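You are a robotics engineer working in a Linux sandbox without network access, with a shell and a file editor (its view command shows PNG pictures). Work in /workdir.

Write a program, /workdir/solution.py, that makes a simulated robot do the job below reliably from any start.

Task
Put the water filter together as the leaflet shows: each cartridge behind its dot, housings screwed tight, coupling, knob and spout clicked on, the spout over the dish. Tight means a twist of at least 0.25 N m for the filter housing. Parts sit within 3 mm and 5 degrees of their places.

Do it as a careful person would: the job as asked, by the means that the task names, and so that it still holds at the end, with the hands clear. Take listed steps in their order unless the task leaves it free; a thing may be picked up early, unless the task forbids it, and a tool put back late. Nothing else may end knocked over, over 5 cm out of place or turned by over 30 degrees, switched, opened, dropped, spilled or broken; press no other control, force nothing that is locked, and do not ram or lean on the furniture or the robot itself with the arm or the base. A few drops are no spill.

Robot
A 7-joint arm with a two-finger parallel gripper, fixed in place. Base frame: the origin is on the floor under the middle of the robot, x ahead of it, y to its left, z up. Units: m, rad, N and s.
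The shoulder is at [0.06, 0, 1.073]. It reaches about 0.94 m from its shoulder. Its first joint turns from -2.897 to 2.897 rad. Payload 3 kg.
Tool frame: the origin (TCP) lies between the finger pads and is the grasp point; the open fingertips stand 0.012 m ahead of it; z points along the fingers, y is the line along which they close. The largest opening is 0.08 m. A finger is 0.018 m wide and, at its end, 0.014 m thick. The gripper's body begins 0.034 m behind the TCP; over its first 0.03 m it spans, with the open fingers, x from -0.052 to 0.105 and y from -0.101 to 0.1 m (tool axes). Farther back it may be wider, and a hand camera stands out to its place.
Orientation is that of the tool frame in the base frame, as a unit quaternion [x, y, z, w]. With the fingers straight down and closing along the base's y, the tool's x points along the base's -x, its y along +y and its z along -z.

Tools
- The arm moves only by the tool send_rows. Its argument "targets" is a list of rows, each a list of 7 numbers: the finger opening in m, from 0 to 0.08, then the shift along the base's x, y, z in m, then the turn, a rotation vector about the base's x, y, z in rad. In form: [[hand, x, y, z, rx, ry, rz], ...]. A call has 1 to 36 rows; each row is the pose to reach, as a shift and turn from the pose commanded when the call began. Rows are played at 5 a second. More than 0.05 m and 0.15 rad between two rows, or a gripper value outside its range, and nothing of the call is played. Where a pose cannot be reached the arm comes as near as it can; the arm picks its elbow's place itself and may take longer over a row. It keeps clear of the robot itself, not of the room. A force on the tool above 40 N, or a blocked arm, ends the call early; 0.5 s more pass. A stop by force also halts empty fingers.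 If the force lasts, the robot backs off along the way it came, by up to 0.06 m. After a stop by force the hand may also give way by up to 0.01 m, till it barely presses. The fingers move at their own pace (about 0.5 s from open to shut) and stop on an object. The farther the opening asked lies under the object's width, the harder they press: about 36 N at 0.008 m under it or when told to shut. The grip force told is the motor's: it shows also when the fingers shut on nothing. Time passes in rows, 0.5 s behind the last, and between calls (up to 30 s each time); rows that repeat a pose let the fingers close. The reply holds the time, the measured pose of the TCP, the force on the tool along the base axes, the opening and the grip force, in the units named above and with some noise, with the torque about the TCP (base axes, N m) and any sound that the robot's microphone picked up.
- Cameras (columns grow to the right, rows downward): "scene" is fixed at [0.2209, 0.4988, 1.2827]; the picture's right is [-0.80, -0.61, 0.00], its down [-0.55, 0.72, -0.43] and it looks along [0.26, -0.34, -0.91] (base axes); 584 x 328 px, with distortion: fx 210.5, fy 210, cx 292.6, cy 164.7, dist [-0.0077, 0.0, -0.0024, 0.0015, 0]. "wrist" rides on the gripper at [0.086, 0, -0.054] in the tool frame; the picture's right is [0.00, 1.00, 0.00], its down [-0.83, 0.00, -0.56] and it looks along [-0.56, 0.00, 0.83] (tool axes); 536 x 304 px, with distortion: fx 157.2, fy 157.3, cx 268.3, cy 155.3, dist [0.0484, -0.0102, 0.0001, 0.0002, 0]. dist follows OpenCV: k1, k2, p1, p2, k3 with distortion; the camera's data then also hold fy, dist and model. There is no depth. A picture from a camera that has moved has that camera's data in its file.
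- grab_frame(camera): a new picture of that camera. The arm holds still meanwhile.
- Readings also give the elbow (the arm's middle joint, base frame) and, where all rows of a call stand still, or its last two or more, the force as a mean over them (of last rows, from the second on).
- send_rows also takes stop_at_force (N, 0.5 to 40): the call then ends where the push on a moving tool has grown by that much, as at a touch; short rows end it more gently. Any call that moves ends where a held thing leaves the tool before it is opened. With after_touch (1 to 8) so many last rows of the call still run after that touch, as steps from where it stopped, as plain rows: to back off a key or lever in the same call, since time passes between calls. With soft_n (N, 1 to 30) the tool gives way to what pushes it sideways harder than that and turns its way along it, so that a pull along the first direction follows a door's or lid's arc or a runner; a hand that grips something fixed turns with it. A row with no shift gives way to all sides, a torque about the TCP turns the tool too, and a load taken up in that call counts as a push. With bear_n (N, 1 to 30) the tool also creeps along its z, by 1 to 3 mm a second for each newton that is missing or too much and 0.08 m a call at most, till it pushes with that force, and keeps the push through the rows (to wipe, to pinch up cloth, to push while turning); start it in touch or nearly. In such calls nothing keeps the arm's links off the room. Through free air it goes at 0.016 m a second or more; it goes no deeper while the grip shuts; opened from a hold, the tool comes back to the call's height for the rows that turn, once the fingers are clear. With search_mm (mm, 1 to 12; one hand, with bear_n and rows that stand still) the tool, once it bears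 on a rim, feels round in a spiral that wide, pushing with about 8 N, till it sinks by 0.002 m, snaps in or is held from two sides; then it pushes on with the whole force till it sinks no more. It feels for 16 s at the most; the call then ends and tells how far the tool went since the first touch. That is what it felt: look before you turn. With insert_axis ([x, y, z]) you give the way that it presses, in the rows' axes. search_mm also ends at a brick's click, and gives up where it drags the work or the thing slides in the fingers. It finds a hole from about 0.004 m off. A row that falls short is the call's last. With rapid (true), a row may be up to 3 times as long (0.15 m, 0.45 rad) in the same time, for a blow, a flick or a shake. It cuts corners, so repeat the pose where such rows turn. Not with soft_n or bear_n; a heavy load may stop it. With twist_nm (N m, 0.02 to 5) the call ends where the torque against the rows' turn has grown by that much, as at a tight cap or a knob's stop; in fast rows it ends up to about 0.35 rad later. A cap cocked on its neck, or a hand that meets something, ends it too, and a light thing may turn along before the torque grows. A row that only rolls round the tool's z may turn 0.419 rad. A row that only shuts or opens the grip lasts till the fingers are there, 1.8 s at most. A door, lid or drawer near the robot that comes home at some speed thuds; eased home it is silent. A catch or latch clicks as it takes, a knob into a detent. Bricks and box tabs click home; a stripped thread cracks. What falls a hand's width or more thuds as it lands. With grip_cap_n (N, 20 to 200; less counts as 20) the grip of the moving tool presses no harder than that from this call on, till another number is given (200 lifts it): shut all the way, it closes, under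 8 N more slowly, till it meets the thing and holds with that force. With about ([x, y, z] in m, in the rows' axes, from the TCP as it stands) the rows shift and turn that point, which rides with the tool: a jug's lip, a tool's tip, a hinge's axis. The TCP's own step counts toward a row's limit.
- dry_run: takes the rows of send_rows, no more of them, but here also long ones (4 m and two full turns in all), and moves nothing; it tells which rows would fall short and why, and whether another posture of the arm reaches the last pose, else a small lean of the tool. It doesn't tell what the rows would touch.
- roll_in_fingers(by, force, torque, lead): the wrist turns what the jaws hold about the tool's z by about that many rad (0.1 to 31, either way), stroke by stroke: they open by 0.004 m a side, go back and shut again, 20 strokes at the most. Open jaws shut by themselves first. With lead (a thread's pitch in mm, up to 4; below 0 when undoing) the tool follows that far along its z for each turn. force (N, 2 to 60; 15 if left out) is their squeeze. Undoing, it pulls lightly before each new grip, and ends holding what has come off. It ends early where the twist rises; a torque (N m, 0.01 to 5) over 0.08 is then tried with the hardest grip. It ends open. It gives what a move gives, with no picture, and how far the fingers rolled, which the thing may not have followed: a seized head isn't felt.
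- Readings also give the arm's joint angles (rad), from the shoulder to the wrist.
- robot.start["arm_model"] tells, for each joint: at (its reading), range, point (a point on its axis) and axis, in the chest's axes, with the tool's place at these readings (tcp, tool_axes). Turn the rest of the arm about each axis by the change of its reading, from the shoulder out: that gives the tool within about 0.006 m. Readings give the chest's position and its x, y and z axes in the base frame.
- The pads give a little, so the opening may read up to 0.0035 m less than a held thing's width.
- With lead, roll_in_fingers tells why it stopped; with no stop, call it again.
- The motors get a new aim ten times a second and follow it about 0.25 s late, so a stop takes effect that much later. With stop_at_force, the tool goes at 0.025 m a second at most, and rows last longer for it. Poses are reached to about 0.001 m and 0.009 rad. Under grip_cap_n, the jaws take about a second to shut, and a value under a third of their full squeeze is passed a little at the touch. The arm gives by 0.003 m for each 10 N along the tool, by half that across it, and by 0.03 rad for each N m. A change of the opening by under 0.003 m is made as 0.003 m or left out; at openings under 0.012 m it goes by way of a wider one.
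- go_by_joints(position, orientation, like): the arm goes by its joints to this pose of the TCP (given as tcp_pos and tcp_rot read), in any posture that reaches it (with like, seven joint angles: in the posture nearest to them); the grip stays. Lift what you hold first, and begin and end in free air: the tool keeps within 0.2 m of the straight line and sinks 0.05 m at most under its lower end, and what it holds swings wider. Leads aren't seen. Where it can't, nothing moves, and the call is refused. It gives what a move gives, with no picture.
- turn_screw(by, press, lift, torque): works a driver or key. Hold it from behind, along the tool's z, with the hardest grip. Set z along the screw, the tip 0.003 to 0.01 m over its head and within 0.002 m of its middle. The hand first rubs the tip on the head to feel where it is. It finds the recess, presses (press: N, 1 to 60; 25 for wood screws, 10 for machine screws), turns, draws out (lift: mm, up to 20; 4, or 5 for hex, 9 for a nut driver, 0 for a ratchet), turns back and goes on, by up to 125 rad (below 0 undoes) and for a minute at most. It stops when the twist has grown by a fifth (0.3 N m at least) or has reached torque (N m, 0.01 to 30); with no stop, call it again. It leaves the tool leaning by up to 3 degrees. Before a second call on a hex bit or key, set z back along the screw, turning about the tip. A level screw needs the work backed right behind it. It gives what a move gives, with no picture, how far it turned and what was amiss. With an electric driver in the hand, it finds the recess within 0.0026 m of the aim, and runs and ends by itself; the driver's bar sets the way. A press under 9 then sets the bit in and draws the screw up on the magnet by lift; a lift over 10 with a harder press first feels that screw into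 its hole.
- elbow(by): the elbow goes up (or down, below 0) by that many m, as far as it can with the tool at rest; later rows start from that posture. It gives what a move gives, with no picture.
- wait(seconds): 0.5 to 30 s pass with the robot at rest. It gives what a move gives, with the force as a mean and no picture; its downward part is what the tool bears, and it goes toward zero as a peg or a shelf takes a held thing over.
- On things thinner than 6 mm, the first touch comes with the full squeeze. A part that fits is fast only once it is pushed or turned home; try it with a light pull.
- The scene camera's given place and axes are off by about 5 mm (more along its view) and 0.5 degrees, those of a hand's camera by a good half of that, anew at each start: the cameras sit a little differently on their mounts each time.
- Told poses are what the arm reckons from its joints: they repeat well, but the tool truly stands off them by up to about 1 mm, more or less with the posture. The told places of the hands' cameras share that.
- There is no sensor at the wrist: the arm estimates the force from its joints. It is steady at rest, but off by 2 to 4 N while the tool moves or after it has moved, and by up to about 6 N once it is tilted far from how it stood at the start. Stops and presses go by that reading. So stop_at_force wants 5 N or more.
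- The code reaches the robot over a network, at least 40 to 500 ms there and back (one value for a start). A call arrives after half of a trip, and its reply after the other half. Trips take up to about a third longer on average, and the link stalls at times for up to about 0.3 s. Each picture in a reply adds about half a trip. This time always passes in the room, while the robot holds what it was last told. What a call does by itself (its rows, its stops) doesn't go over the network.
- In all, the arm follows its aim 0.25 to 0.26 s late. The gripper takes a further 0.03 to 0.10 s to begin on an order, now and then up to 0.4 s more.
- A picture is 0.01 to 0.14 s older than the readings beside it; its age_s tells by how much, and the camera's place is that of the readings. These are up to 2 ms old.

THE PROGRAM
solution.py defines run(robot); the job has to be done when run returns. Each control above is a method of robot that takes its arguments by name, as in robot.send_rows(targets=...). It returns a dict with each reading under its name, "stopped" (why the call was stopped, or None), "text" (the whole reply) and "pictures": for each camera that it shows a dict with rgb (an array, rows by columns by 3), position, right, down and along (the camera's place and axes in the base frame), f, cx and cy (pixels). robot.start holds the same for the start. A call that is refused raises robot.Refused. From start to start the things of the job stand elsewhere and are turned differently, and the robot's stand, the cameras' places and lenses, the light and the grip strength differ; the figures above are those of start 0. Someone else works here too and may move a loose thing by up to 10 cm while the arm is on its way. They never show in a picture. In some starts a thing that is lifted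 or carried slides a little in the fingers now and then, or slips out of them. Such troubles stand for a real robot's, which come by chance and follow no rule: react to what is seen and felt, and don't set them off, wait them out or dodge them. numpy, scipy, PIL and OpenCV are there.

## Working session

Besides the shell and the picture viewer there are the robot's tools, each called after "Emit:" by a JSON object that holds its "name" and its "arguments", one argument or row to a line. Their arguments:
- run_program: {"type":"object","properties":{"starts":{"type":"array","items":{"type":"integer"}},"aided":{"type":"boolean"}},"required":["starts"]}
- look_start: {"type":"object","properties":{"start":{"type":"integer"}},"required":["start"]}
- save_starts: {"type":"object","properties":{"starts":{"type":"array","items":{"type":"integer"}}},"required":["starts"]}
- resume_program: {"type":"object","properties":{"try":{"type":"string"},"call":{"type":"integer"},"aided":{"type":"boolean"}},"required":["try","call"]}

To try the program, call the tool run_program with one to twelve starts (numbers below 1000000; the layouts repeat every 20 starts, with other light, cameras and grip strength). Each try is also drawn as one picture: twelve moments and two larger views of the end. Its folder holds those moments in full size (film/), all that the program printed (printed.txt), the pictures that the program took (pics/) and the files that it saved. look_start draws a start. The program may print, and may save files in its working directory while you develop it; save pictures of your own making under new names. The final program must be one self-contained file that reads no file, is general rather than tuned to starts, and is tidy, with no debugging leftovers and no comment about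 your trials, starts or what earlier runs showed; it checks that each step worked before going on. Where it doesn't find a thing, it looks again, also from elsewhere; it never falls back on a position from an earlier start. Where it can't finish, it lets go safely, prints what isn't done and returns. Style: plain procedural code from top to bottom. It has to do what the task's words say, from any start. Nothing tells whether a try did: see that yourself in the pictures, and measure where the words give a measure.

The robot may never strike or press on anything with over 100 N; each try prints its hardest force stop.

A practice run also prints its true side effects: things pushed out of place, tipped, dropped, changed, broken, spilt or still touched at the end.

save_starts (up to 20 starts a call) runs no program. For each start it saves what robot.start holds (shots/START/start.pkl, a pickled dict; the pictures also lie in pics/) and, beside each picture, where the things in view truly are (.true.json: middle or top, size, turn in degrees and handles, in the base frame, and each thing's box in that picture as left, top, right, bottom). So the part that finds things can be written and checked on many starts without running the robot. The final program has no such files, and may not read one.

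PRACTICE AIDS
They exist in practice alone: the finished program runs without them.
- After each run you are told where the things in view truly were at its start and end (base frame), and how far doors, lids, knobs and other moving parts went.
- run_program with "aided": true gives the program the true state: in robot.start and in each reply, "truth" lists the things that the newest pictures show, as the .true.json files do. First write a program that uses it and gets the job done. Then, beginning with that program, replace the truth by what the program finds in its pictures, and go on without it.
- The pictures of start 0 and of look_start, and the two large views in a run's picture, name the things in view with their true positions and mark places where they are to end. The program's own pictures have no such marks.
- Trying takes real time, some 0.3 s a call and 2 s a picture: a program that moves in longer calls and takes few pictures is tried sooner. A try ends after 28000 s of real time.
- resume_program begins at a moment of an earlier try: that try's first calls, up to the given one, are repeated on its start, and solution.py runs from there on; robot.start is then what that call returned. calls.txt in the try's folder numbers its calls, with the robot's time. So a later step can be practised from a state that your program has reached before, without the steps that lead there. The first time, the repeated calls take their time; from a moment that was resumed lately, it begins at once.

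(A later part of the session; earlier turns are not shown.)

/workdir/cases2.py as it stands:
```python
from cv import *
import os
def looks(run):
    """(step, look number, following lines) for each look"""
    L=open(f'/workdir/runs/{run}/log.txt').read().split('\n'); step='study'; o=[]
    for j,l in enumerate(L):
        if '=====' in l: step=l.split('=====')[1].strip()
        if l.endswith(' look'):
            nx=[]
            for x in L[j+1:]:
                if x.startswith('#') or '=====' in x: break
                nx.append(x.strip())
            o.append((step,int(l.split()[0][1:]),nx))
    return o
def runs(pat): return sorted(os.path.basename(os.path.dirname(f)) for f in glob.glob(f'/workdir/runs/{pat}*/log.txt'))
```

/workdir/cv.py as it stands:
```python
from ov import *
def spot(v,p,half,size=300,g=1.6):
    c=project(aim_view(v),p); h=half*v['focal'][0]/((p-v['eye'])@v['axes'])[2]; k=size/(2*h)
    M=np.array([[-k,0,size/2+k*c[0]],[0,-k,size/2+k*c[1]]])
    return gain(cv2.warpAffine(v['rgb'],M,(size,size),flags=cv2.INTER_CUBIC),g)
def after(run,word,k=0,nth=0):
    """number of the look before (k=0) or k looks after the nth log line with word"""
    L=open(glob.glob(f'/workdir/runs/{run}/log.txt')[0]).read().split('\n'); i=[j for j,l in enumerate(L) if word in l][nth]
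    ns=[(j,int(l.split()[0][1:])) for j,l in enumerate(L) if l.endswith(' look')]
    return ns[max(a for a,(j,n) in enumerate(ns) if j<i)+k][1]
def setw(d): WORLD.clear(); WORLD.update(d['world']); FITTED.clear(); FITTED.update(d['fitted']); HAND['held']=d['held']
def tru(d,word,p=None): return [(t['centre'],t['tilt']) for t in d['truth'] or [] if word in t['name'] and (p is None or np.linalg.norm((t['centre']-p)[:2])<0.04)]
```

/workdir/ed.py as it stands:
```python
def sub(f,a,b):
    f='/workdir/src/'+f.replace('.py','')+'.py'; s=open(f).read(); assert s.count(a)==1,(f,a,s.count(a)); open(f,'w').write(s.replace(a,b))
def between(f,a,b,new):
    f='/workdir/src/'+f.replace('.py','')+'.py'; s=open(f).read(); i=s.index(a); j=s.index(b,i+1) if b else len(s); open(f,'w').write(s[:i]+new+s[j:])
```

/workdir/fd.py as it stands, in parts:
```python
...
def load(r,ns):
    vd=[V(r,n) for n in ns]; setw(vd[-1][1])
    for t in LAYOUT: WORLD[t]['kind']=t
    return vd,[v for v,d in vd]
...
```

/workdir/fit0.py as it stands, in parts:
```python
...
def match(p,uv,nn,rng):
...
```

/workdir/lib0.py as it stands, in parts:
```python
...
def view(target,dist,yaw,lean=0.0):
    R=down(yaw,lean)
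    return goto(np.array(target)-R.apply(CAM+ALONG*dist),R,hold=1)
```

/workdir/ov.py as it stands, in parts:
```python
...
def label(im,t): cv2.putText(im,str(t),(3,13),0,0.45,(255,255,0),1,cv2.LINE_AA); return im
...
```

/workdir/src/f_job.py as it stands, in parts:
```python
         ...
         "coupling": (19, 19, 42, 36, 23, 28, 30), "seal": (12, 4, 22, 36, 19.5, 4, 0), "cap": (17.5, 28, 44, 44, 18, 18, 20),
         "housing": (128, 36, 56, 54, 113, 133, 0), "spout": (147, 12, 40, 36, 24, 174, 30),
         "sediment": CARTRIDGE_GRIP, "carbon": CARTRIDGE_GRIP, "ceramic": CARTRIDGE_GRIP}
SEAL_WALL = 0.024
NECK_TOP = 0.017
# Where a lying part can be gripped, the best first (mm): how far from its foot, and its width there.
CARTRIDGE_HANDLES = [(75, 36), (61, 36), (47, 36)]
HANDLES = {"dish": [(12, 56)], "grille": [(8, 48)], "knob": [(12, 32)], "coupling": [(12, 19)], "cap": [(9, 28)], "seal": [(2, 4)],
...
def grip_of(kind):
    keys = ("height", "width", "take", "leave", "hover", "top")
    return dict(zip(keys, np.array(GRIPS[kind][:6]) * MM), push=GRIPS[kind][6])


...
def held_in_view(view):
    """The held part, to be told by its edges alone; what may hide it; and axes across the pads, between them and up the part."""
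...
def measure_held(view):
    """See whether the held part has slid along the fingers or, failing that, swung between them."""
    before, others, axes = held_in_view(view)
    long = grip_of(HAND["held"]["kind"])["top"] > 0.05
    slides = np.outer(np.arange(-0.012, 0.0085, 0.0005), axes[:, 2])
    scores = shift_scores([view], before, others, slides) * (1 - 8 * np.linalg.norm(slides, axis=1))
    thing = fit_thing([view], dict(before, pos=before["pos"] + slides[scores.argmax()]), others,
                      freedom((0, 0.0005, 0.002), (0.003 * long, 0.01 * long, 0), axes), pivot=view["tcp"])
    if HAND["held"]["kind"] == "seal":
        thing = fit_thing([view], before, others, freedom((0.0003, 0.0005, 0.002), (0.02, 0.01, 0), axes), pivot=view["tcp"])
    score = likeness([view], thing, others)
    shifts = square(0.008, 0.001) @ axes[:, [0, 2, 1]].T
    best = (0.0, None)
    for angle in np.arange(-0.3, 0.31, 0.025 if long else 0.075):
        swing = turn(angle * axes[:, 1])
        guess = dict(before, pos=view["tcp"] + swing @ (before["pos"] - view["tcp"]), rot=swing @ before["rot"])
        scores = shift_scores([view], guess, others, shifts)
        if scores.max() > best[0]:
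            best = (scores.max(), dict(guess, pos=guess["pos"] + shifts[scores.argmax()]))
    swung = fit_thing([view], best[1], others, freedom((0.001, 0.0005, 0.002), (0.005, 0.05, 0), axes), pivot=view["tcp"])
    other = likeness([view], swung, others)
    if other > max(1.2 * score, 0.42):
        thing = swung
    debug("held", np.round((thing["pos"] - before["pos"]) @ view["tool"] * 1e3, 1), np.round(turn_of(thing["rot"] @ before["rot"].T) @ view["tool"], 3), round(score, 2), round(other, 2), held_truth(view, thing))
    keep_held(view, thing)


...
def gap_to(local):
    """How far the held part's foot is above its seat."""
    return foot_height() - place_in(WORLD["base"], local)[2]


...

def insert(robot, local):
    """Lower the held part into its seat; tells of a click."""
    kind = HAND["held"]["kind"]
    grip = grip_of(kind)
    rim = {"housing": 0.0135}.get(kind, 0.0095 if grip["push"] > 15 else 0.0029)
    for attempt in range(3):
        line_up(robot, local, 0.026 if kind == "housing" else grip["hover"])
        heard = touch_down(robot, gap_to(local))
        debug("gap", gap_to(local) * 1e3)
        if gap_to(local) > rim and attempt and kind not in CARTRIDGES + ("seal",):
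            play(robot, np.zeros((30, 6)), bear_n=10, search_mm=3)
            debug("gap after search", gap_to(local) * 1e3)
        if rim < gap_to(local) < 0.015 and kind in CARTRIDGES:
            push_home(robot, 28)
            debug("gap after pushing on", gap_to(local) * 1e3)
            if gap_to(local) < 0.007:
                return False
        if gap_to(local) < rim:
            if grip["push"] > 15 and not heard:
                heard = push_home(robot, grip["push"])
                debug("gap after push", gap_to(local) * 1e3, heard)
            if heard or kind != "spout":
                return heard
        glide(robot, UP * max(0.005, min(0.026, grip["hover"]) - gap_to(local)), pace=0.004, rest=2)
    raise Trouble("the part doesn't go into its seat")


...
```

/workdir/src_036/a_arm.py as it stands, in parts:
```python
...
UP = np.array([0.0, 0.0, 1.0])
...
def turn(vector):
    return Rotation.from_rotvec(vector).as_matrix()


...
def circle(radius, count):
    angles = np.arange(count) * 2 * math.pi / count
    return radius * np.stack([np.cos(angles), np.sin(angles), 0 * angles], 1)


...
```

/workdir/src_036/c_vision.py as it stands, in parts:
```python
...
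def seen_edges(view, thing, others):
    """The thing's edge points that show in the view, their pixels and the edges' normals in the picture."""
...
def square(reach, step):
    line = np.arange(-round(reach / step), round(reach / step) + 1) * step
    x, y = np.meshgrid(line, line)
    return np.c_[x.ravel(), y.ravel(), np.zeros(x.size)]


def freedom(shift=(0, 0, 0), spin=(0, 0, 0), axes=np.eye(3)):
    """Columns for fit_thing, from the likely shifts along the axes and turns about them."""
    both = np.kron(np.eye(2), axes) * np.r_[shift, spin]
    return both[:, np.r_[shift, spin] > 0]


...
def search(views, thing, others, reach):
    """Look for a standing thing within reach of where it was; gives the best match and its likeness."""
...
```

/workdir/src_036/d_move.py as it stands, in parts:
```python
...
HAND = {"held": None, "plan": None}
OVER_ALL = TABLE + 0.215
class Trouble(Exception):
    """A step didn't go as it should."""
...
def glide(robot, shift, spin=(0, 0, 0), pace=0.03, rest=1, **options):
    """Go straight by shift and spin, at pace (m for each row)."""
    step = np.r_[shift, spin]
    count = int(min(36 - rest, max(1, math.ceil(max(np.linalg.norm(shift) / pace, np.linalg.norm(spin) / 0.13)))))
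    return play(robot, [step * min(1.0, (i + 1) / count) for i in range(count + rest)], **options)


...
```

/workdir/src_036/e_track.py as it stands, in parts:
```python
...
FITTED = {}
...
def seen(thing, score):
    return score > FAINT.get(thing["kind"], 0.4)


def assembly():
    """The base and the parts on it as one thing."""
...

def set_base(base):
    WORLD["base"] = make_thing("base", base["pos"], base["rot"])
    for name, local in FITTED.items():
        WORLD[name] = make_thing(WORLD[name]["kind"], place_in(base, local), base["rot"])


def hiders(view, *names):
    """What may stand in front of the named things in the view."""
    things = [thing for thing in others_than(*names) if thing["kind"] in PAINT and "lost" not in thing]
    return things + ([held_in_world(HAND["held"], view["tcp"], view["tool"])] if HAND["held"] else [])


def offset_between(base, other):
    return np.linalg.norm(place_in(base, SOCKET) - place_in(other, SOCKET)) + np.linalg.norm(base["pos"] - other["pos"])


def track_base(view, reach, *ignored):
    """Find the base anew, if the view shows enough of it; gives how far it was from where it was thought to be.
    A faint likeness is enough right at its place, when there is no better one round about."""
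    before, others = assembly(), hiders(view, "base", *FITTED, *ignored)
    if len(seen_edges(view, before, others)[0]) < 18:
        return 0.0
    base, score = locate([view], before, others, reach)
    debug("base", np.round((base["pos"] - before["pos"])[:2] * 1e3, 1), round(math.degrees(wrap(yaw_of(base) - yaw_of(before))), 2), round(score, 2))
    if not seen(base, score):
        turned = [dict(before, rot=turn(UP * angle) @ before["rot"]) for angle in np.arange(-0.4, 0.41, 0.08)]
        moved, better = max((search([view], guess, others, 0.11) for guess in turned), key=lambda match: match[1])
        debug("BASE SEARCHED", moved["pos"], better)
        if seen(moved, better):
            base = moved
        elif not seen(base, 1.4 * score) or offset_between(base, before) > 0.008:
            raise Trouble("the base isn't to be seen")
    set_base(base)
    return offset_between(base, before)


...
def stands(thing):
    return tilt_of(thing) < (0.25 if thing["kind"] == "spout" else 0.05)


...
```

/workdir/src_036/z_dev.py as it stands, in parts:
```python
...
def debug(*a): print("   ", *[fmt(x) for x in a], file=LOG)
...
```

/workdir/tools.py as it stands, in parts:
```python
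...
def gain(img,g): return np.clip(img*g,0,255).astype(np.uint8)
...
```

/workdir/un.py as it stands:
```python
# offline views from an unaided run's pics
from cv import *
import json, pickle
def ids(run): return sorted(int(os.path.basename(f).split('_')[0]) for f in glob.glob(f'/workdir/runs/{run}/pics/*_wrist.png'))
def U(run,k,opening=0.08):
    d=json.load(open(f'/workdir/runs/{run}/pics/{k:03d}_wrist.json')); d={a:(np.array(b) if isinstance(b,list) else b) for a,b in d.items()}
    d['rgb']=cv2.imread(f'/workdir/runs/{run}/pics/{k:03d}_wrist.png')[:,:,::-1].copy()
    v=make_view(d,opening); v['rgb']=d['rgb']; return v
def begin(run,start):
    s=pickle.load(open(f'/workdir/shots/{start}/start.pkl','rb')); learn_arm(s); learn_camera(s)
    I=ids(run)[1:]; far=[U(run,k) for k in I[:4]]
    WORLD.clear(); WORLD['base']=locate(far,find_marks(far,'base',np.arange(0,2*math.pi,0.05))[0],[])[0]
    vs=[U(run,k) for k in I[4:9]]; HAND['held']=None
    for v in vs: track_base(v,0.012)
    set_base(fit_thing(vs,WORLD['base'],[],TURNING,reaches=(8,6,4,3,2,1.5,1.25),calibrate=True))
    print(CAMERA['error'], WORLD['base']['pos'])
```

View /workdir/v/a.png

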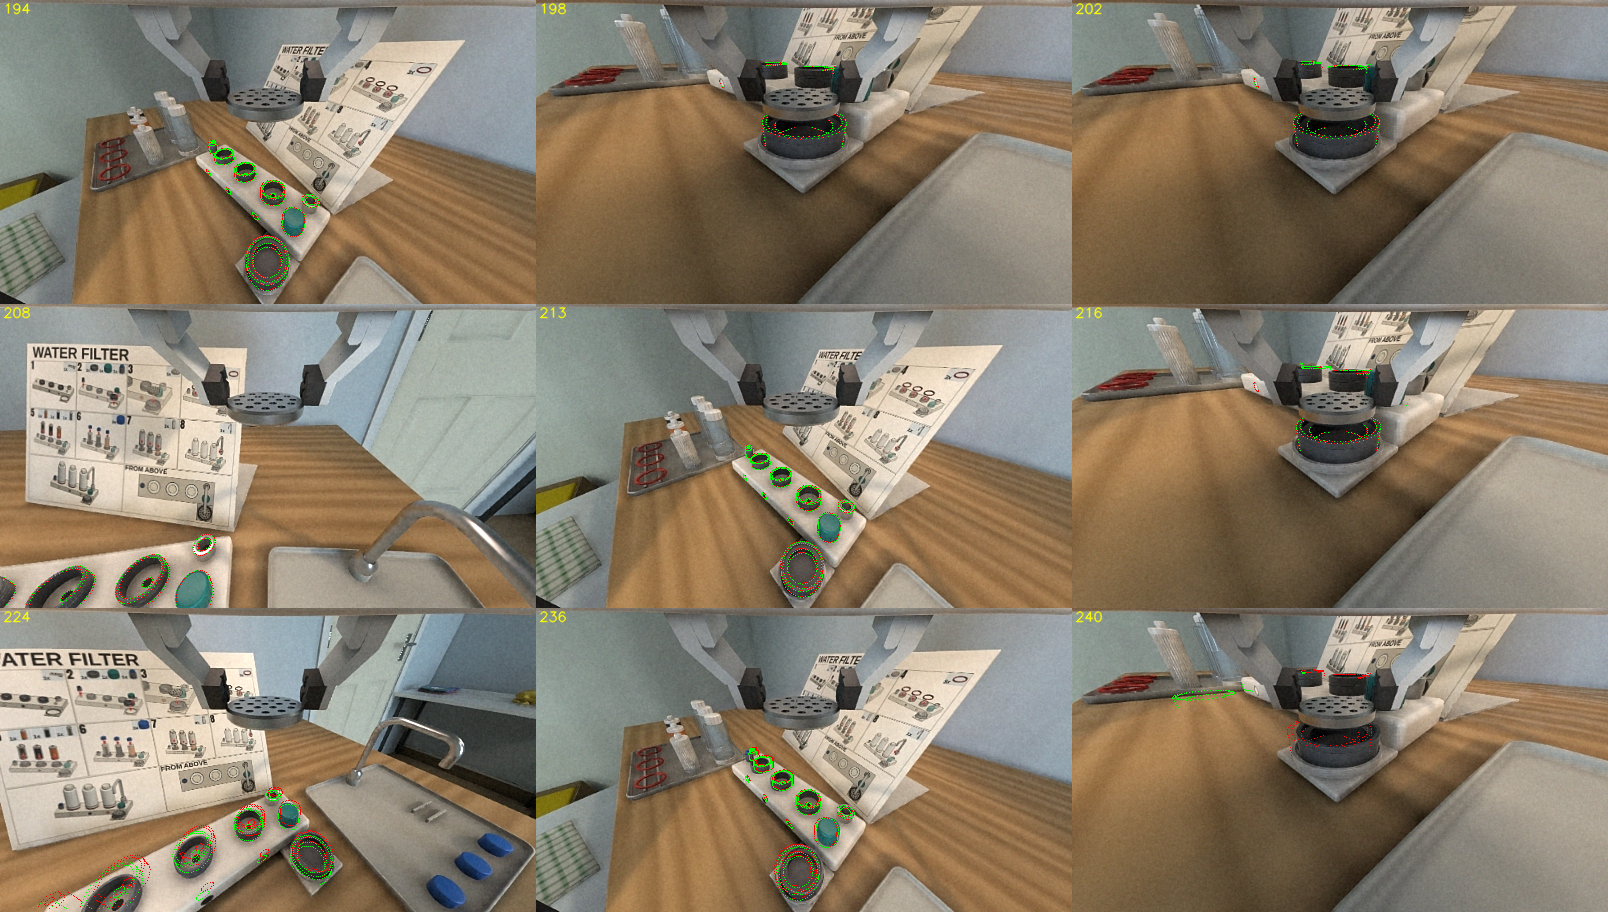

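```bash
cd /workdir && cat > t2.py <<'E'
import glob,re,collections,numpy as np
D=collections.defaultdict(list); S=[]
for f in glob.glob('runs/03[3-6]_*/log.txt'):
    step='study'; z=1
    for l in open(f):
        if '=====' in l: step=l.split('=====')[1].split()[0]
        m=re.search(r' p\[([^]]*)\]',l)
        if m: z=float(m.group(1).split(',')[2])
        m=re.match(r'\s+base \[.*\] \S+ (\S+)$',l)
        if m: D[(step if step not in('sediment','carbon','ceramic') else 'cart','hi' if z>0.89 else 'lo')].append(float(m.group(1))); last=float(m.group(1))
        if 'BASE SEARCHED' in l: S.append((f[5:16],step,round(z,2),last,l.split()[-1]))
for k in sorted(D): print(k,len(D[k]),np.round(np.percentile(D[k],[0,2,10,50,90]),2))
print(S)
E
python t2.py | cut -c1-2500; sed -n 1,239p src/d_move.py
```

```text
('cap', 'hi') 112 [0.4  0.42 0.46 0.53 0.57]
('cap', 'lo') 208 [0.3  0.36 0.41 0.5  0.57]
('cart', 'hi') 79 [0.52 0.57 0.6  0.66 0.71]
('cart', 'lo') 196 [0.34 0.37 0.4  0.52 0.64]
('coupling', 'hi') 28 [0.53 0.54 0.56 0.64 0.7 ]
('coupling', 'lo') 77 [0.49 0.5  0.52 0.57 0.61]
('dish', 'hi') 40 [0.55 0.55 0.64 0.72 0.74]
('dish', 'lo') 99 [0.   0.   0.47 0.58 0.72]
('grille', 'hi') 38 [0.58 0.59 0.62 0.66 0.7 ]
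('grille', 'lo') 123 [0.37 0.37 0.41 0.51 0.61]
('housing', 'hi') 268 [0.3  0.33 0.39 0.48 0.57]
('housing', 'lo') 2 [0.27 0.27 0.28 0.32 0.37]
('knob', 'hi') 37 [0.6  0.61 0.64 0.68 0.71]
('knob', 'lo') 81 [0.43 0.43 0.46 0.51 0.57]
('seal', 'hi') 89 [0.6  0.62 0.65 0.69 0.73]
('seal', 'lo') 337 [0.33 0.42 0.47 0.57 0.64]
('spout', 'hi') 94 [0.13 0.15 0.31 0.35 0.43]
('study', 'hi') 134 [0.6  0.64 0.65 0.7  0.73]
('study', 'lo') 86 [0.36 0.39 0.46 0.57 0.64]
[('033_start29', 'spout', 1.08, 0.13, '0.1619'), ('033_start29', 'spout', 1.08, 0.15, '0.155'), ('033_start29', 'spout', 1.08, 0.14, '0.155'), ('034_start59', 'dish', 0.76, 0.0, '0.1481'), ('034_start59', 'dish', 0.76, 0.0, '0.1943'), ('034_start59', 'dish', 0.76, 0.0, '0.2079'), ('033_start39', 'spout', 1.08, 0.26, '0.2574'), ('033_start39', 'spout', 1.07, 0.25, '0.2518')]


# ---------------------------------------------------------------- moving

HAND = {"held": None, "plan": None}
OVER_ALL = TABLE + 0.215


class Trouble(Exception):
    """A step didn't go as it should."""


def note(reply, may_stop=False):
    """Keep the readings; a lost load or a stop that wasn't looked for is trouble."""
    HAND.update(pos=np.array(reply["tcp_pos"]), rot=Rotation.from_quat(reply["tcp_rot"]).as_matrix(),
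                q=np.array(reply["joint angles"]), width=reply["width"], force=np.array(reply["wrist_force"]),
                torque=np.array(reply["torque"]), text=reply["text"])
    held = HAND["held"]
    if held and HAND["width"] < max(0.002, held["width"] - 0.006):
        HAND["held"] = None
        thing = held_in_world(held, HAND["pos"], HAND["rot"])
        WORLD[held["name"]] = dict(thing, pos=np.r_[thing["pos"][:2], TABLE], lost="fallen")
        raise Trouble(f"the {held['name']} slipped out of the fingers")
    if reply["stopped"] and not may_stop:
        BUMPS.append(HAND["q"])
        raise Trouble(f"the arm stopped: {reply['stopped']}")
    return reply["stopped"]


def hand_yaw():
    return math.atan2(-HAND["rot"][0, 1], HAND["rot"][1, 1])


def held_in_world(held, pos, rot):
    return make_thing(held["kind"], pos + rot @ held["pos"], rot @ held["rot"])


def play(robot, steps, **options):
    """Send rows of shift and turn with the present opening; gives the reason if one of the options ended them."""
    rows = [[HAND["opening"], *map(float, step)] for step in steps]
    return note(robot.send_rows(targets=rows, **options), may_stop=bool(options))


def glide(robot, shift, spin=(0, 0, 0), pace=0.03, rest=1, **options):
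    """Go straight by shift and spin, at pace (m for each row)."""
    step = np.r_[shift, spin]
    count = int(min(36 - rest, max(1, math.ceil(max(np.linalg.norm(shift) / pace, np.linalg.norm(spin) / 0.13)))))
    return play(robot, [step * min(1.0, (i + 1) / count) for i in range(count + rest)], **options)


def move(robot, pos, rot=None, **options):
    spin = np.zeros(3) if rot is None else turn_of(rot @ HAND["rot"].T)
    return glide(robot, pos - HAND["pos"], spin, **options)


def settle(robot, pos, rot):
    """Come to the pose from above. The joints' friction then acts as it will on the way farther down."""
    for above in (0.007, 0.0035, 0.0):
        move(robot, pos + above * UP, rot, pace=0.008, rest=1)
    if np.linalg.norm(pos - HAND["pos"]) > 0.003:
        raise Trouble("the arm doesn't get to its place")


def set_fingers(robot, opening):
    HAND["opening"] = float(np.clip(opening, 0.0, 0.08))
    play(robot, np.zeros((3, 6)))


def look(robot):
    return make_view(robot.grab_frame(camera="wrist")["pictures"]["wrist"], HAND["width"])


def others_than(*names):
    return [thing for name, thing in WORLD.items() if name not in names]


def cloud_without(*names):
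    return np.vstack([cloud_of(thing) for thing in others_than(*names)] + [np.zeros((0, 4))])


def load_boxes(held):
    """Boxes, in the tool's axes, round a held thing."""
    if held is None:
        return np.zeros((0, 2, 3))
    balls = cloud_of(held)
    pieces = np.array_split(balls[np.argsort(balls[:, :3] @ held["rot"][:, 2])], 5)
    return np.array([[(piece[:, :3] - piece[:, 3:]).min(0), (piece[:, :3] + piece[:, 3:]).max(0)] for piece in pieces])


def clear_height(rots, held):
    """The height of the TCP at which the hand and its load pass over all the things."""
    return OVER_ALL + depth_of(np.vstack([HAND_BOXES, finger_boxes(0.08), load_boxes(held)]), rots)


def hand_cost(pos, rot, cloud, opening, load):
    near = cloud[np.linalg.norm(cloud[:, :2] - pos[:, :2].mean(0), axis=1) < 0.2 + np.ptp(pos[:, :2], axis=0).max()]
    fingers = hand_room(pos, rot, near, np.vstack([finger_boxes(opening), load]))
    return gap_cost(hand_room(pos, rot, near, HAND_BOXES)) + gap_cost(fingers + 0.013) + 3000 * np.maximum(0.002 - fingers, 0.0)


def plan_visit(goals, rots, dislike, rise, opening, cloud, held=None):
    """Choose among goal poses, and the way to it: down from above, in from the side and down by rise.
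    Where none is in reach, the plan's cost is endless."""
    load = load_boxes(held)
    hovers = goals + rise * UP
    cost = dislike + np.maximum(hand_cost(goals, rots, cloud, opening, load[:0]), hand_cost(hovers, rots, cloud, opening, load[:0]))
    q, index, total = np.zeros((0, 7)), np.zeros(0, int), np.zeros(0)
    for batch in np.array_split(np.argsort(cost), 1 + len(cost) // 25):
        if len(total) and cost[batch[0]] > min(total.min() + 0.5, 40):
            break
        found, which = postures(goals[batch], rots[batch])
        if len(found):
            q, index = np.vstack([q, found]), np.r_[index, batch[which]]
            total = np.r_[total, cost[batch[which]] + posture_cost(found, cloud)]
    if not len(q):
        return {"cost": np.inf, "choice": 0, "goal": goals[0], "rot": rots[0], "hover": hovers[0]}
    keep = []
    for i in np.argsort(total):
        if len(keep) < 24 and all(index[i] != index[k] or np.abs(q[i] - q[k]).max() > 0.3 for k in keep):
            keep.append(i)
    q, index, total = q[keep], index[keep], total[keep]
    best = None
    for offset in np.vstack([np.zeros((1, 3))] + [circle(radius, 8) for radius in (0.035, 0.08, 0.13)]):
        extra = 8 * np.linalg.norm(offset) + 0.2 * offset.any()
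        live = np.flatnonzero(total + extra < (best["cost"] if best else np.inf))
        if not len(live):
            break
        poses, back = np.unique(index[live], return_inverse=True)
        sides = hovers[poses] + offset
        tops = np.c_[sides[:, :2], np.maximum(sides[:, 2], clear_height(rots[poses], held))]
        legs = [np.linspace(goals[poses], hovers[poses], 2 + int(rise / 0.04))[1:],
                np.linspace(hovers[poses], sides, 1 + math.ceil(np.linalg.norm(offset) / 0.025))[1:],
                np.linspace(sides, tops, 8)[1:]]
        joints, worst, along = q[live], np.zeros(len(live)), np.zeros(len(poses))
        for leg, stations in enumerate(legs):
            for station in stations:
                joints, good = solve_joints(joints, station[back], rots[poses][back], 4)
                worst = np.maximum(worst, posture_cost(joints, cloud) + 100 * ~good)
                if leg:
                    along = np.maximum(along, hand_cost(station, rots[poses], cloud, opening, load))
        sums = total[live] + worst + along[back] + extra
        k = sums.argmin()
        if best is None or sums[k] < best["cost"]:
            i = index[live[k]]
            best = {"cost": sums[k], "choice": i, "goal": goals[i], "rot": rots[i], "hover": hovers[i], "offset": offset,
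                    "top": tops[back[k]], "joints": joints[k], "final": q[live[k]]}
    return best


def nearness(q, cloud, held):
    """For each posture, the cost of the nearest gap round the arm, the hand and its load."""
    _, _, tcp, tool = chain(q)
    room, own = arm_room(q, cloud)
    hand = hand_room(tcp, tool, cloud, np.vstack([HAND_BOXES, finger_boxes(0.08), load_boxes(held)]))
    return gap_cost(np.minimum(room, hand) - 0.008) + gap_cost(own)


def swing_cost(first, last, cloud, held):
    """How near to anything the arm comes, and how far the hand strays, when the joints go straight."""
    q = np.linspace(first, last, 6 + int(np.abs(last - first).max() / 0.1))
    _, _, tcp, tool = chain(q)
    near = nearness(q, cloud, held)
    sag = min(tcp[0, 2], tcp[-1, 2]) - tcp[:, 2].min()
    stray = segment_distance(tcp[None], tcp[:1], tcp[-1:] + 1e-6).max()
    tilt = np.arccos(np.clip(-tool[:, 2, 2], -1, 1))
    return (near.max() - max(near[0], near[-1]) + 100 * max(0.0, sag - 0.025) + 30 * max(0.0, stray - 0.13)
            + 5 * max(0.0, tilt.max() - max(tilt[0], tilt[-1]) - 0.35))


def route(first, last, cloud, held, splits=3):
    """Postures by which the arm gets from first to last through free air, and the cost of the worst leg."""
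    direct = swing_cost(first, last, cloud, held)
    if direct < 0.4 or not splits:
        return [last], direct
    between = (first + last) / 2
    _, _, tcp, tool = chain(np.array([first, last, between]))
    out = (tcp - ARM["point"][0]) * [1, 1, 0]
    reach, height = np.linalg.norm(out[:2], axis=1).mean(), tcp[:2, 2].max()
    ways = [unit(unit(out[0]) + unit(out[1])), unit(out[2])]
    vias = np.array([ARM["point"][0] * [1, 1, 0] + (reach + more) * way + min(height + lift, max(height, 1.13)) * UP
                     for way in ways for more in (0.0, -0.07, 0.07, 0.15) for lift in (0.0, 0.05, 0.13)])
    level = tool_down(math.atan2(-tool[2, 0, 1], tool[2, 1, 1]), np.arctan2(-tool[:2, 2, 0], -tool[:2, 2, 2]).mean())
    q, good = solve_joints(np.tile(between, (len(vias), 1)), vias, np.tile(level, (len(vias), 1, 1)), 20)
    near = nearness(q, cloud, held)
    good &= near < nearness(np.array([first, last]), cloud, held).max() + 0.1
    if not good.any():
        return [last], direct
    q = q[good]
    own = posture_cost(q, cloud) + 0.3 * np.abs(q - between).sum(1) + near[good]
    shortlist = np.argsort(own)[:8]
    best = min(shortlist, key=lambda i: own[i] + swing_cost(first, q[i], cloud, held) + swing_cost(q[i], last, cloud, held))
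    (there, cost), (on, more) = route(first, q[best], cloud, held, splits - 1), route(q[best], last, cloud, held, splits - 1)
    return (there + on, max(cost, more)) if max(cost, more) < direct else ([last], direct)


def travel(robot, pos, rot, joints, cloud):
    """Go by the joints through the free air above the things."""
    stations, _ = route(HAND["q"], joints, cloud, HAND["held"])
    debug("travel", round(_, 2), len(stations))
    _, _, places, turns = chain(np.array(stations))
    places[-1], turns[-1] = pos, rot
    for place, axes, posture in zip(places, turns, stations):
        quat = Rotation.from_matrix(axes).as_quat()
        try:
            note(robot.go_by_joints(position=place.tolist(), orientation=quat.tolist(), like=posture.tolist()))
        except robot.Refused:
            debug("REFUSED")
            _, _, line, tools = chain(np.linspace(HAND["q"], posture, 5))
            for i in range(1, 5):
                move(robot, np.r_[line[i, :2], max(line[i, 2], min(line[0, 2], line[4, 2]))], tools[i], rest=0)
    move(robot, pos, rot)


def go_over(robot, plan, cloud):
    debug("plan", round(plan["cost"], 2), plan.get("offset"), np.round(plan.get("final", 0), 1))
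    if plan["cost"] > 40:
        raise Trouble("the hand can't get there")
    go_clear(robot)
    travel(robot, plan["top"], plan["rot"], plan["joints"], cloud)


def go_down(robot, plan):
    HAND["plan"] = plan
    if plan["offset"].any():
        move(robot, plan["hover"] + plan["offset"], plan["rot"], pace=0.02, rest=0)
    move(robot, plan["hover"] + 0.008 * UP, plan["rot"], pace=0.02, rest=0)
    move(robot, plan["hover"], plan["rot"], pace=0.004, rest=2)


def go_clear(robot):
    """Back up into the free air, the way that the hand came down."""
    plan, HAND["plan"] = HAND["plan"], None
    if plan and HAND["pos"][2] < plan["hover"][2] - 0.003:
        move(robot, np.r_[HAND["pos"][:2], plan["hover"][2]], pace=0.008, rest=0)
    if plan and plan["offset"].any():
        glide(robot, plan["offset"], pace=0.02, rest=0)
    top = clear_height(HAND["rot"][None], HAND["held"])[0]
    if HAND["pos"][2] < top - 0.005:
        move(robot, np.r_[HAND["pos"][:2], top], rest=0)
```

```bash
cd /workdir && cat runs/*/printed.txt | grep -E "slipped out" | sed -E 's/.*the ([a-z]+).* slipped.*/\1/' | sort | uniq -c; for k in dish knob coupling grille "seal" sediment carbon ceramic cap housing spout; do echo -n "$k $(cat runs/*/log.txt | grep -c "===== $k") ; "; done; echo; grep -l "slipped out" runs/*/printed.txt | while read f; do echo -n "$(dirname $f | xargs basename): $(grep 'slipped out' $f | sed -E 's/.*the ([a-z]+).* slipped.*/\1/' | tr '\n' ' ') | "; done; cat > t.py <<'E'
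from cases2 import *
run='033_start29'; ims=[]
for st,n,nx in looks(run):
    if st=='spout' and any('SEARCHED' in x for x in nx):
        v,d=V(run,n); setw(d); old=assembly()
        try: print(track_base(v,0.008))
        except Trouble as e: print(e)
        im=gain(up(v['rgb'],1),1.3)
        for u in seen_edges(v,old,hiders(v,'base',*FITTED))[1]: cv2.circle(im,(int(round(u[0])),int(round(u[1]))),0,(0,255,0),-1)
        ims.append(label(np.ascontiguousarray(im[::-1,::-1]),n)); print(list(FITTED))
out(ims[:2],2)
E
python t.py
```

```text
      1 carbon
      1 ceramic
      1 dish
      2 grille
      2 housing
     13 seal
      2 sediment
      1 spout
dish 65 ; knob 60 ; coupling 54 ; grille 56 ; seal 229 ; sediment 51 ; carbon 57 ; ceramic 46 ; cap 106 ; housing 140 ; spout 90 ; 
027_start3: housing  | 029_start1: carbon  | 029_start4: housing  | 029_start5: seal  | 029_start8: spout  | 030_start10: seal  | 030_start8: seal  | 032_start1: seal  | 032_start2: sediment  | 033_start32: grille  | 033_start37: seal  | 034_start48: ceramic  | 035_start61: seal  | 035_start68: seal seal seal  | 035_start74: seal seal sediment  | 036_start85: dish  | 037_start103: grille  | 037_start110: seal seal  |     base [ 0.7 -0.4] 0.17 0.14
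    BASE SEARCHED [0.63177531 0.382116   0.72      ] 0.16203110994289469
the base isn't to be seen
['dish', 'knob', 'coupling', 'grille', 'seal 1', 'seal 2', 'seal 3', 'sediment', 'carbon', 'ceramic', 'cap 1', 'cap 2', 'cap 3', 'housing 1', 'housing 2', 'housing 3']
    base [ 0.6 -0.7] 0.2 0.14
    BASE SEARCHED [0.71162365 0.37645697 0.72      ] 0.17094693868538402
the base isn't to be seen
['dish', 'knob', 'coupling', 'grille', 'seal 1', 'seal 2', 'seal 3', 'sediment', 'carbon', 'ceramic', 'cap 1', 'cap 2', 'cap 3', 'housing 1', 'housing 2', 'housing 3']
    base [ 0.4 -0.4] 0.02 0.14
    BASE SEARCHED [0.63167745 0.38223326 0.72      ] 0.15316729931045225
the base isn't to be seen
['dish', 'knob', 'coupling', 'grille', 'seal 1', 'seal 2', 'seal 3', 'sediment', 'carbon', 'ceramic', 'cap 1', 'cap 2', 'cap 3', 'housing 1', 'housing 2', 'housing 3']
```

View /workdir/v/a.png

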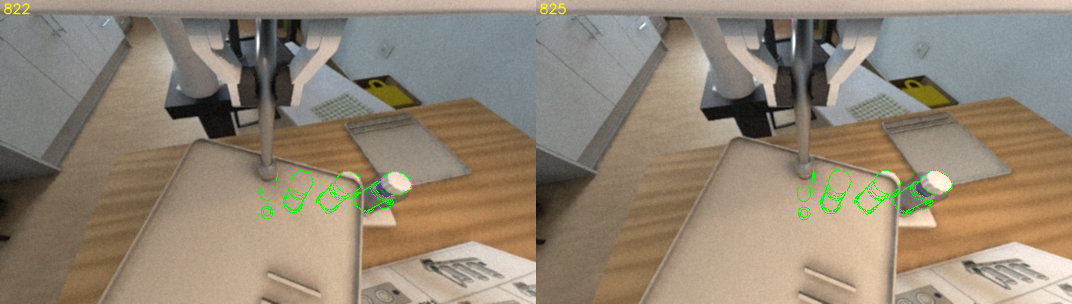

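```bash
cd /workdir && sed -n 16,36p src/b_shapes.py && python - <<'E'
from ed import *
sub('f_job','''    """See whether the held part has slid along the fingers or, failing that, swung between them."""
    before, others, axes = held_in_view(view)
    long = grip_of(HAND["held"]["kind"])["top"] > 0.05
    slides = np.outer(np.arange(-0.012, 0.0085, 0.0005), axes[:, 2])''','''    """See whether the held part has slid along the fingers or, failing that, swung between them.
    The camera looks along an upright spout, so the slide of that is left to the touch."""
    before, others, axes = held_in_view(view)
    long = grip_of(HAND["held"]["kind"])["top"] > 0.05
    along = not (HAND["held"]["kind"] == "spout" and stands(HAND["held"]["home"]))
    slides = np.outer(np.arange(-0.012, 0.0085, 0.0005) * along, axes[:, 2])''')
sub('f_job','freedom((0, 0.0005, 0.002), (0.003 * long, 0.01 * long, 0), axes)','freedom((0, 0.0005, 0.002 * along), (0.003 * long, 0.01 * long, 0), axes)')
sub('f_job','shifts = square(0.008, 0.001) @ axes[:, [0, 2, 1]].T','shifts = square(0.008, 0.001) * [1, along, 0] @ axes[:, [0, 2, 1]].T')
sub('f_job','freedom((0.001, 0.0005, 0.002), (0.005, 0.05, 0), axes)','freedom((0.001, 0.0005, 0.002 * along), (0.005, 0.05, 0), axes)')
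sub('f_job','"spout": (147, 12, 40, 36, 24, 174, 30)','"spout": (147, 12, 40, 36, 30, 174, 30)')
sub('f_job','''def insert(robot, local):''','''def feel_slide(local):
    """The spout rests on the rim of its socket; that tells how far it reaches out of the fingers."""
    held, gripped = HAND["held"], grip_of("spout")["height"]
    axis = held["rot"][:, 2]
    reach = np.clip(gap_to(local) - SOCKET_TOP - held["pos"] @ axis, gripped - 0.001, gripped + 0.014)
    debug("felt", gap_to(local) * 1e3, reach * 1e3)
    held["pos"] = held["pos"] - (reach + held["pos"] @ axis) * axis


def insert(robot, local):''')
sub('f_job','rim = {"housing": 0.0135}.get(','rim = {"housing": 0.0135, "spout": 0.0125}.get(')
sub('f_job','''            if heard or kind != "spout":
                return heard
        glide(''','''            if heard or kind != "spout":
                return heard
        elif kind == "spout":
            feel_slide(local)
        glide(''')
sub('f_job','NECK_TOP = 0.017\n','NECK_TOP = 0.017\nSOCKET_TOP = 0.016\n')
sub('e_track','''    A faint likeness is enough right at its place, when there is no better one round about."""''','''    A faint likeness is enough right at its place, when no view from above shows a much better one round about."""''')
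between('e_track','    if not seen(base, score):\n        turned','    set_base(base)\n    return offset_between','''    if not seen(base, score) and view["eye"][2] > OVER_ALL:
        turned = [dict(before, rot=turn(UP * angle) @ before["rot"]) for angle in np.arange(-0.4, 0.41, 0.08)]
        moved, better = max((search([view], guess, others, 0.11) for guess in turned), key=lambda match: match[1])
        debug("BASE SEARCHED", moved["pos"], better)
        if seen(moved, better) and better > 1.5 * score:
            base, score = moved, better
    if not seen(base, score * (1.4 if offset_between(base, before) < 0.008 else 1)):
        raise Trouble("the base isn't to be seen")
''')
E
sed -n 40,62p src/e_track.py
cat > t.py <<'E'
from cases2 import *
import sys
measure_held.__globals__['held_truth']=lambda *a:''
measure_held.__globals__['debug']=lambda *a:None
for run in runs('035')+runs('033'):
    L=[(n,nx) for st,n,nx in looks(run) if st=='spout' and any(x.startswith('held') for x in nx)]
    if not L or len(L)>7: continue
    h=None; o=[]
    for n,nx in L:
        v,d=V(run,n); setw(d)
        if h is None: h=d['held']; p0=h['pos'].copy()
        old=d['held']['pos']; HAND['held']=h; measure_held(v)
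        o.append(np.round((h['pos']-p0)*1e3,1)[:2].tolist())
    print(run,o)
E
python t.py
```

```text
    return np.vstack([points, points[:1]])


NECKS = [np.array([0.0, y, 30.0]) * MM for y in (80, 0, -80)]
NIPPLE = np.array([0.0, 130, 30.0]) * MM
STEM = np.array([-22, -141, 30.0]) * MM
SOCKET = np.array([25.0, -141, 30.0]) * MM
SEAT = np.array([-78.0, -141, 8.0]) * MM
DOTS = [circle(7.4, 16)[:, [2, 0, 1]] + [-45.3, y, 16.0] for y in (80, 0, -80)]
SPOUT_BENDS = [[0, 0, 44], [0, 0, 141], [-9.3, 0, 159], [-27, 0, 167.6], [-86.5, 0, 167.6], [-99.6, 0, 160],
               [-104, 0, 148], [-104, 0, 130]]
TRAY_RIMS = [[[123 * s, -110, 10], [123 * s, 110, 10]] for s in (1, -1)] + [[[-110, 123 * s, 10], [110, 123 * s, 10]] for s in (1, -1)]
CARTRIDGE = {"tubes": [(0, 0, 0, 7.5, 17.5, 0, 0, "b"), (0, 0, 7.5, 83.5, 17.5, 0, 0, "bs"),
                       (0, 0, 83.5, 90.7, 17.8, 0, 0, "tb"), (0, 0, 90.7, 102, 6.9, 0, 2, "ts")]}
SHAPES = {
    "base": {"tubes": [(0, y, 30, 47, 21.95, 18.95, 0, "tibs") for y in (80, 0, -80)]
             + [(0, y, 29.8, 30, 4.85, 0, 0, "t") for y in (80, 0, -80)]
             + [(25, -141, 30, 47, 13.1, 8.1, 0, "ti"), (-22, -141, 30, 43, 4.9, 0, 0, ""),
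                (0, 130, 30, 43, 4, 0, 0, ""), (-78, -141, 8, 13.4, 31.9, 28.6, 0, "")],
             "boxes": [([-44.5, -174, 0], [44.5, 144, 29.5]), ([-110, -173, 0], [-45, -109, 7.5])],
             "wires": [(loop(dot), 0.0) for dot in DOTS]},


def track_base(view, reach, *ignored):
    """Find the base anew, if the view shows enough of it; gives how far it was from where it was thought to be.
    A faint likeness is enough right at its place, when no view from above shows a much better one round about."""
    before, others = assembly(), hiders(view, "base", *FITTED, *ignored)
    if len(seen_edges(view, before, others)[0]) < 18:
        return 0.0
    base, score = locate([view], before, others, reach)
    debug("base", np.round((base["pos"] - before["pos"])[:2] * 1e3, 1), round(math.degrees(wrap(yaw_of(base) - yaw_of(before))), 2), round(score, 2))
    if not seen(base, score) and view["eye"][2] > OVER_ALL:
        turned = [dict(before, rot=turn(UP * angle) @ before["rot"]) for angle in np.arange(-0.4, 0.41, 0.08)]
        moved, better = max((search([view], guess, others, 0.11) for guess in turned), key=lambda match: match[1])
        debug("BASE SEARCHED", moved["pos"], better)
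        if seen(moved, better) and better > 1.5 * score:
            base, score = moved, better
    if not seen(base, score * (1.4 if offset_between(base, before) < 0.008 else 1)):
        raise Trouble("the base isn't to be seen")
    set_base(base)
    return offset_between(base, before)


def floor_at(spots):
035_start61 [[-0.4, 0.5], [0.1, 1.2]]
035_start62 [[-1.2, 0.4], [-1.1, 0.9], [-1.1, 1.2]]
035_start63 [[-1.0, -0.2], [-1.1, -0.1], [-0.9, -0.1]]
035_start64 [[-0.1, -0.3], [-0.2, -0.4], [-0.4, -0.5]]
035_start65 [[0.7, -0.3], [1.2, -0.1], [1.2, -0.1]]
035_start66 [[0.5, -0.3], [0.4, -0.1], [0.3, -0.0], [0.2, -0.0]]
035_start67 [[-1.0, 0.4], [-0.6, 0.7], [-0.2, 0.8]]
035_start68 [[-0.9, 0.0], [-0.8, -0.3], [-1.4, -0.4], [-1.5, -0.4]]
035_start69 [[-0.6, -0.1], [-0.6, -0.2], [-0.5, -0.3]]
035_start74 [[-1.4, -0.5], [-2.0, -0.6], [-2.0, -0.8]]
035_start76 [[0.7, -0.2], [0.9, -0.5], [0.9, -0.5], [1.1, -0.7]]
035_start79 [[-0.8, 0.2], [-1.1, 0.3], [-0.7, 0.3]]
033_start20 [[-0.3, -0.0], [0.2, 0.3], [1.1, 0.2]]
033_start30 [[-1.0, 0.4], [-0.7, 0.7], [-0.7, 0.7]]
033_start31 [[-0.8, 0.1], [-0.1, 0.5], [0.1, 0.7]]
033_start32 [[-0.6, 0.6], [-1.5, 1.0], [-1.0, 1.3]]
033_start33 [[-0.5, -0.2], [-0.6, -0.4], [-0.5, -0.3]]
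033_start35 [[-0.8, -0.4], [-0.1, -0.4]]
033_start37 [[-1.3, 0.2], [-1.7, 0.9], [-1.9, 1.1]]
033_start38 [[-1.3, 0.5], [-1.7, 0.8], [-2.3, 1.1], [-1.8, 1.2]]
```

```bash
cd /workdir && cat > t.py <<'E'
from un import *
run='037_start108'
I=[k for k in ids(run) if k>=1140]
ims=[]
for k in [1150,1154,1165,1186,1192,1203,1206,1214,1220,1224,1239,1259,1265,1279,1288,1294,1298,1331,1337,1344,1361,1373,1381,1389]:
    im=cv2.imread(f'runs/{run}/pics/{k}_wrist.png')[::-1,::-1,::-1]
    d=json.load(open(f'runs/{run}/pics/{k}_wrist.json'))
    ims.append(label(cv2.resize(gain(np.ascontiguousarray(im),1.3),(400,227)),f"{k} z{d['position'][2]:.3f} a{d['along'][2]:.2f}"))
out(ims,4)
E
python t.py; sed -n 250,397p src/e_track.py; cat exp_drop.py
```

```text
def middle_of(thing):
    balls = cloud_of(thing)[:, :3]
    return (balls.min(0) + balls.max(0)) / 2


def lowest_of(thing):
    balls = cloud_of(thing)
    return (balls[:, 2] - balls[:, 3]).min()


def rest_poses(kind):
    """The part in each pose of rest, on a floor through the origin."""
    poses = []
    for tilt in TILTS.get(kind, (0, LYING)):
        count = 1 if abs(math.sin(tilt)) < 0.1 else 36 if kind in TALL else 10
        for yaw in np.arange(count) * 2 * math.pi / count:
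            thing = dict(make_thing(kind, np.zeros(3), turn(UP * yaw) @ turn([tilt, 0, 0])), shape=BARE_SPOUT if kind == "spout" else None)
            foot = -np.r_[middle_of(thing)[:2], lowest_of(thing)]
            lifts = (0, 0.008, 0.016) if tilt == 0 and kind in ("seal", "grille") else (0,)
            poses += [dict(thing, pos=foot + lift * UP) for lift in lifts]
    return poses


def blot_out(view, others, blur):
    """The view without the other parts and the edges of the trays and the base; blurred, near misses count too."""
    free, lines = np.ones((2,) + view["level"].shape, np.float32)
    for other in others:
        if other["kind"] in ("base", *LAYOUT):
            edges = [outline(other, view["eye"])[0]]
            for low, high in shape_of(other)["boxes"]:
                for z in (low[2], high[2]):
                    corners = [[low[0], low[1], z], [low[0], high[1], z], [high[0], high[1], z], [high[0], low[1], z]]
                    edges.append(place_in(other, path(loop(corners), 3) * MM))
            edges = np.vstack(edges)
            balls, mask = np.c_[edges, np.zeros(len(edges))][~covered(edges, view["eye"], other, -0.3)], lines
        else:
            balls, mask = cloud_of(other), free
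        sizes = (balls[:, 3] + 0.006) * view["focal"][0] / ((balls[:, :3] - view["eye"]) @ view["axes"][:, 2]).clip(0.05)
        for (x, y), size in zip(project(view, balls[:, :3]), sizes if mask is free else sizes.clip(0, 4)):
            cv2.circle(mask, (round(x), round(y)), round(size), 0.0 if mask is free else 0.15, -1)
    if not blur:
        return dict(view, crisp=[slope * lines[:, :, None] for slope in view["crisp"]])
    image = cv2.GaussianBlur(view["image"], (0, 0), blur)
    return dict(view, crisp=[slope * (free * lines)[:, :, None] for slope in slopes(image - 0.8 * cv2.GaussianBlur(image, (0, 0), 5.0))],
                tints={tint: cv2.GaussianBlur(level * free, (0, 0), blur) for tint, level in view["tints"].items()})


def search_poses(views, last, others, spot, reach, step):
    """Look for a part in any pose on the floor round the spot, or upright on something under the place where it last
    was. Gives the matches with their likeness, the best first."""
    blots = [other for other in others if (last["kind"], other["kind"]) != ("seal", "base")]
    blurred, sharp = ([blot_out(view, blots, blur) for view in views] for blur in (1.2, 0))
    tile, poses = square(8 * step, step), rest_poses(last["kind"])
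    guesses = [(dict(last, pos=np.r_[last["pos"][:2], z]), tile / 3) for z in np.arange(TABLE, TABLE + 0.135, step) if tilt_of(last) < 0.5]
    for middle in square(reach, 17 * step) + spot * [1, 1, 0]:
        shifts = tile + np.outer(floor_at(middle + tile) - TABLE, UP)
        guesses += [(dict(pose, pos=pose["pos"] + middle + TABLE * UP), shifts) for pose in poses]
    found = []
    for guess, shifts in guesses:
        scores = shift_scores(blurred, guess, [], shifts)
        found.append((dict(guess, pos=guess["pos"] + shifts[scores.argmax()]), scores.max()))
    fits, middles = [], np.zeros((0, 3))
    for guess, _ in sorted(found, key=lambda match: -match[1]):
        if len(fits) < 24 and (np.linalg.norm(middles - middle_of(guess), axis=1) < 0.03).sum() < (6 if reach else 16):
            middles = np.vstack([middles, middle_of(guess)])
            near = nearby([other for other in others if other["kind"] in PAINT], guess, views)
            thing = fit_thing(views, guess, near, TUMBLING, middles[-1], (4, 3, 2, 1.5, 1.25))
            fits.append((thing, likeness(sharp, thing, near) * plausibility(thing)))
    return sorted(fits, key=lambda match: -match[1])


def plausibility(thing):
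    """Long parts seldom come to lie on the base. Overturned, a dish shows a part of its edges, and a cap more of them."""
    if thing["kind"] in TALL and tilt_of(thing) > 1 and floor_at(middle_of(thing)[None])[0] > TABLE + 0.02:
        return 0.7
    return 1.0 if tilt_of(thing) < 2.6 else 0.93 if thing["kind"] == "dish" else 1.07


def level_off(views, thing, others):
    """A part that seems a little tilted is taken to stand level if that explains the views about as well."""
    if tilt_of(thing) > 0.5:
        return thing
    if thing["kind"] == "spout":
        return make_thing("spout", np.r_[thing["pos"][:2], ground_under(thing)], thing["rot"])
    level = fit_thing(views, make_thing(thing["kind"], thing["pos"]), others, freedom((0.005, 0.005, 0.005)))
    for ground in (ground_under(level), floor_at(level["pos"][None])[0]):
        if abs(level["pos"][2] - ground) < 0.004:
            level = fit_thing(views, dict(level, pos=np.r_[level["pos"][:2], ground]), others, STANDING)
    return level if tilt_of(thing) < 0.1 or likeness(views, level, others) > 0.85 * likeness(views, thing, others) else thing


def look_round(robot, spot, height, lean):
    """Pictures of the spot from three sides."""
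    out = (spot - ARM["point"][0]) * [1, 1, 0]
    over = ARM["point"][0] * [1, 1, 0] + unit(out) * np.clip(np.linalg.norm(out), 0.33, 0.74) + height * UP
    return [look_from(robot, over, bearing_of(spot) + spin, lean) for spin in (-1.0, 0.0, 1.0)]


def look_close(robot, name, guess):
    """Look from close by where a lost part may be; gives whether it is there."""
    middle = middle_of(guess)
    WORLD[name] = dict(guess, lost="unseen")
    views = look_round(robot, middle, middle[2] + (0.15 if guess["kind"] in TALL else 0.085), 0.0)
    thing, score = search_poses(views, guess, [other for other in others_than() if "lost" not in other], middle, 0, 0.003)[0]
    debug("NEAR", name, middle_of(thing), round(math.degrees(tilt_of(thing))), score, lost_truth(name))
    if seen(thing, score):
        thing.pop("lost", None)
        WORLD[name] = level_off(views, thing, nearby(hiders(views[0], name), thing, views))
        debug("FOUND", name, WORLD[name]["pos"], round(math.degrees(tilt_of(WORLD[name]))))
    return seen(thing, score)


def find_again(robot, name, widely):
    """Look for a lost part where it last was, then from high above and at the likely matches; gives whether it was found."""
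    last = WORLD[name]
    go_clear(robot)
    set_fingers(robot, 0.08)
    if last["lost"] == "unseen" and look_close(robot, name, last):
        return True
    spots = [middle_of(last)] + sorted((place_in(WORLD[tray], np.array([x, y, 0])) for tray, x, y in SEARCH_SPOTS if widely),
                                       key=lambda spot: np.linalg.norm(spot - last["pos"]))
    wrong = list(MISTAKEN)
    for spot in spots:
        views = look_round(robot, spot, 1.0, -0.15)
        track_around(views[1], spot)
        tries = 0
        for guess, score in search_poses(views, last, [other for other in others_than() if "lost" not in other], spot, 0.2, 0.006):
            if tries < 2 and seen(guess, 1.35 * score) and all(np.linalg.norm(middle_of(guess) - place) > 0.03 for place in wrong):
                debug("FAR", name, middle_of(guess), round(math.degrees(tilt_of(guess))), score, lost_truth(name))
                if look_close(robot, name, guess):
                    return True
                tries += 1
                wrong.append(middle_of(guess))
    return False


def find_lost(robot, wanted):
    """Look for the lost parts. If the wanted one isn't found it is struck off; the others wait for their turn."""
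    for name in list(WORLD):
        last = WORLD[name]
        if "lost" in last and not find_again(robot, name, name == wanted):
            WORLD[name] = make_thing(last["kind"], last["pos"], last["rot"])
            MISSED.add(name)
            if name == wanted:
                del WORLD[name]
                raise Trouble("it isn't to be found")

TAP = ("dish", "knob", "coupling", "grille", "spout")
SUBSET.update({0: ("knob", "coupling"), 1: ("dish", "grille", "seal"), 2: CARTRIDGES, 14: CARTRIDGES, 8: CARTRIDGES, 4: ("housing",), 16: ("housing",), 12: 1, 5: TAP, 7: TAP, 9: TAP, 19: TAP})
DROPS = {0: ["knob", "knob", "coupling", "coupling"], 1: ["dish", "seal 1", "seal 2", "seal 3"], 2: list(CARTRIDGES), 14: list(CARTRIDGES), 8: list(CARTRIDGES), 4: ["housing 1", "housing 2", "housing 3"],
         16: ["housing 1", "housing 2", "housing 3"], 12: ["cap 2", "cap 2"], 5: ["spout"], 7: ["spout", "coupling"], 9: ["spout", "grille"], 19: ["spout", "knob"]}
DEV["cap"] = 1400
RNG = []
real_put = put
def put(robot, local):
    name, drops = HAND["held"]["name"], DROPS.get(DEV["layout"], [])
    if name not in drops:
        return real_put(robot, local)
    drops.remove(name)
    if not RNG: RNG.append(np.random.default_rng(DEV["layout"] + 200))
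    rng = RNG[0]
    go_clear(robot)
    way = (place_in(WORLD["base"], local) - HAND["pos"]) * [1, 1, 0]; part = rng.choice([0.0, 0.1, 0.25, 0.5]); n = max(2, int(np.linalg.norm(way) * part / 0.025))
    rows = [[0.0, *(way * part * (i + 1) / n).tolist(), 0, 0, 0] for i in range(n)]
    rows += [[0.08, *(way * part * (n + 1 + (i > 0)) / n).tolist(), 0, 0, 0] for i in range(5)]
    held, HAND["held"], HAND["opening"] = HAND["held"], None, 0.08
    note(robot.send_rows(targets=rows))
    thing = held_in_world(held, HAND["pos"], HAND["rot"])
    WORLD[name] = dict(thing, pos=np.r_[thing["pos"][:2], TABLE], lost="fallen")
    raise Trouble("DROPPED on purpose")
```

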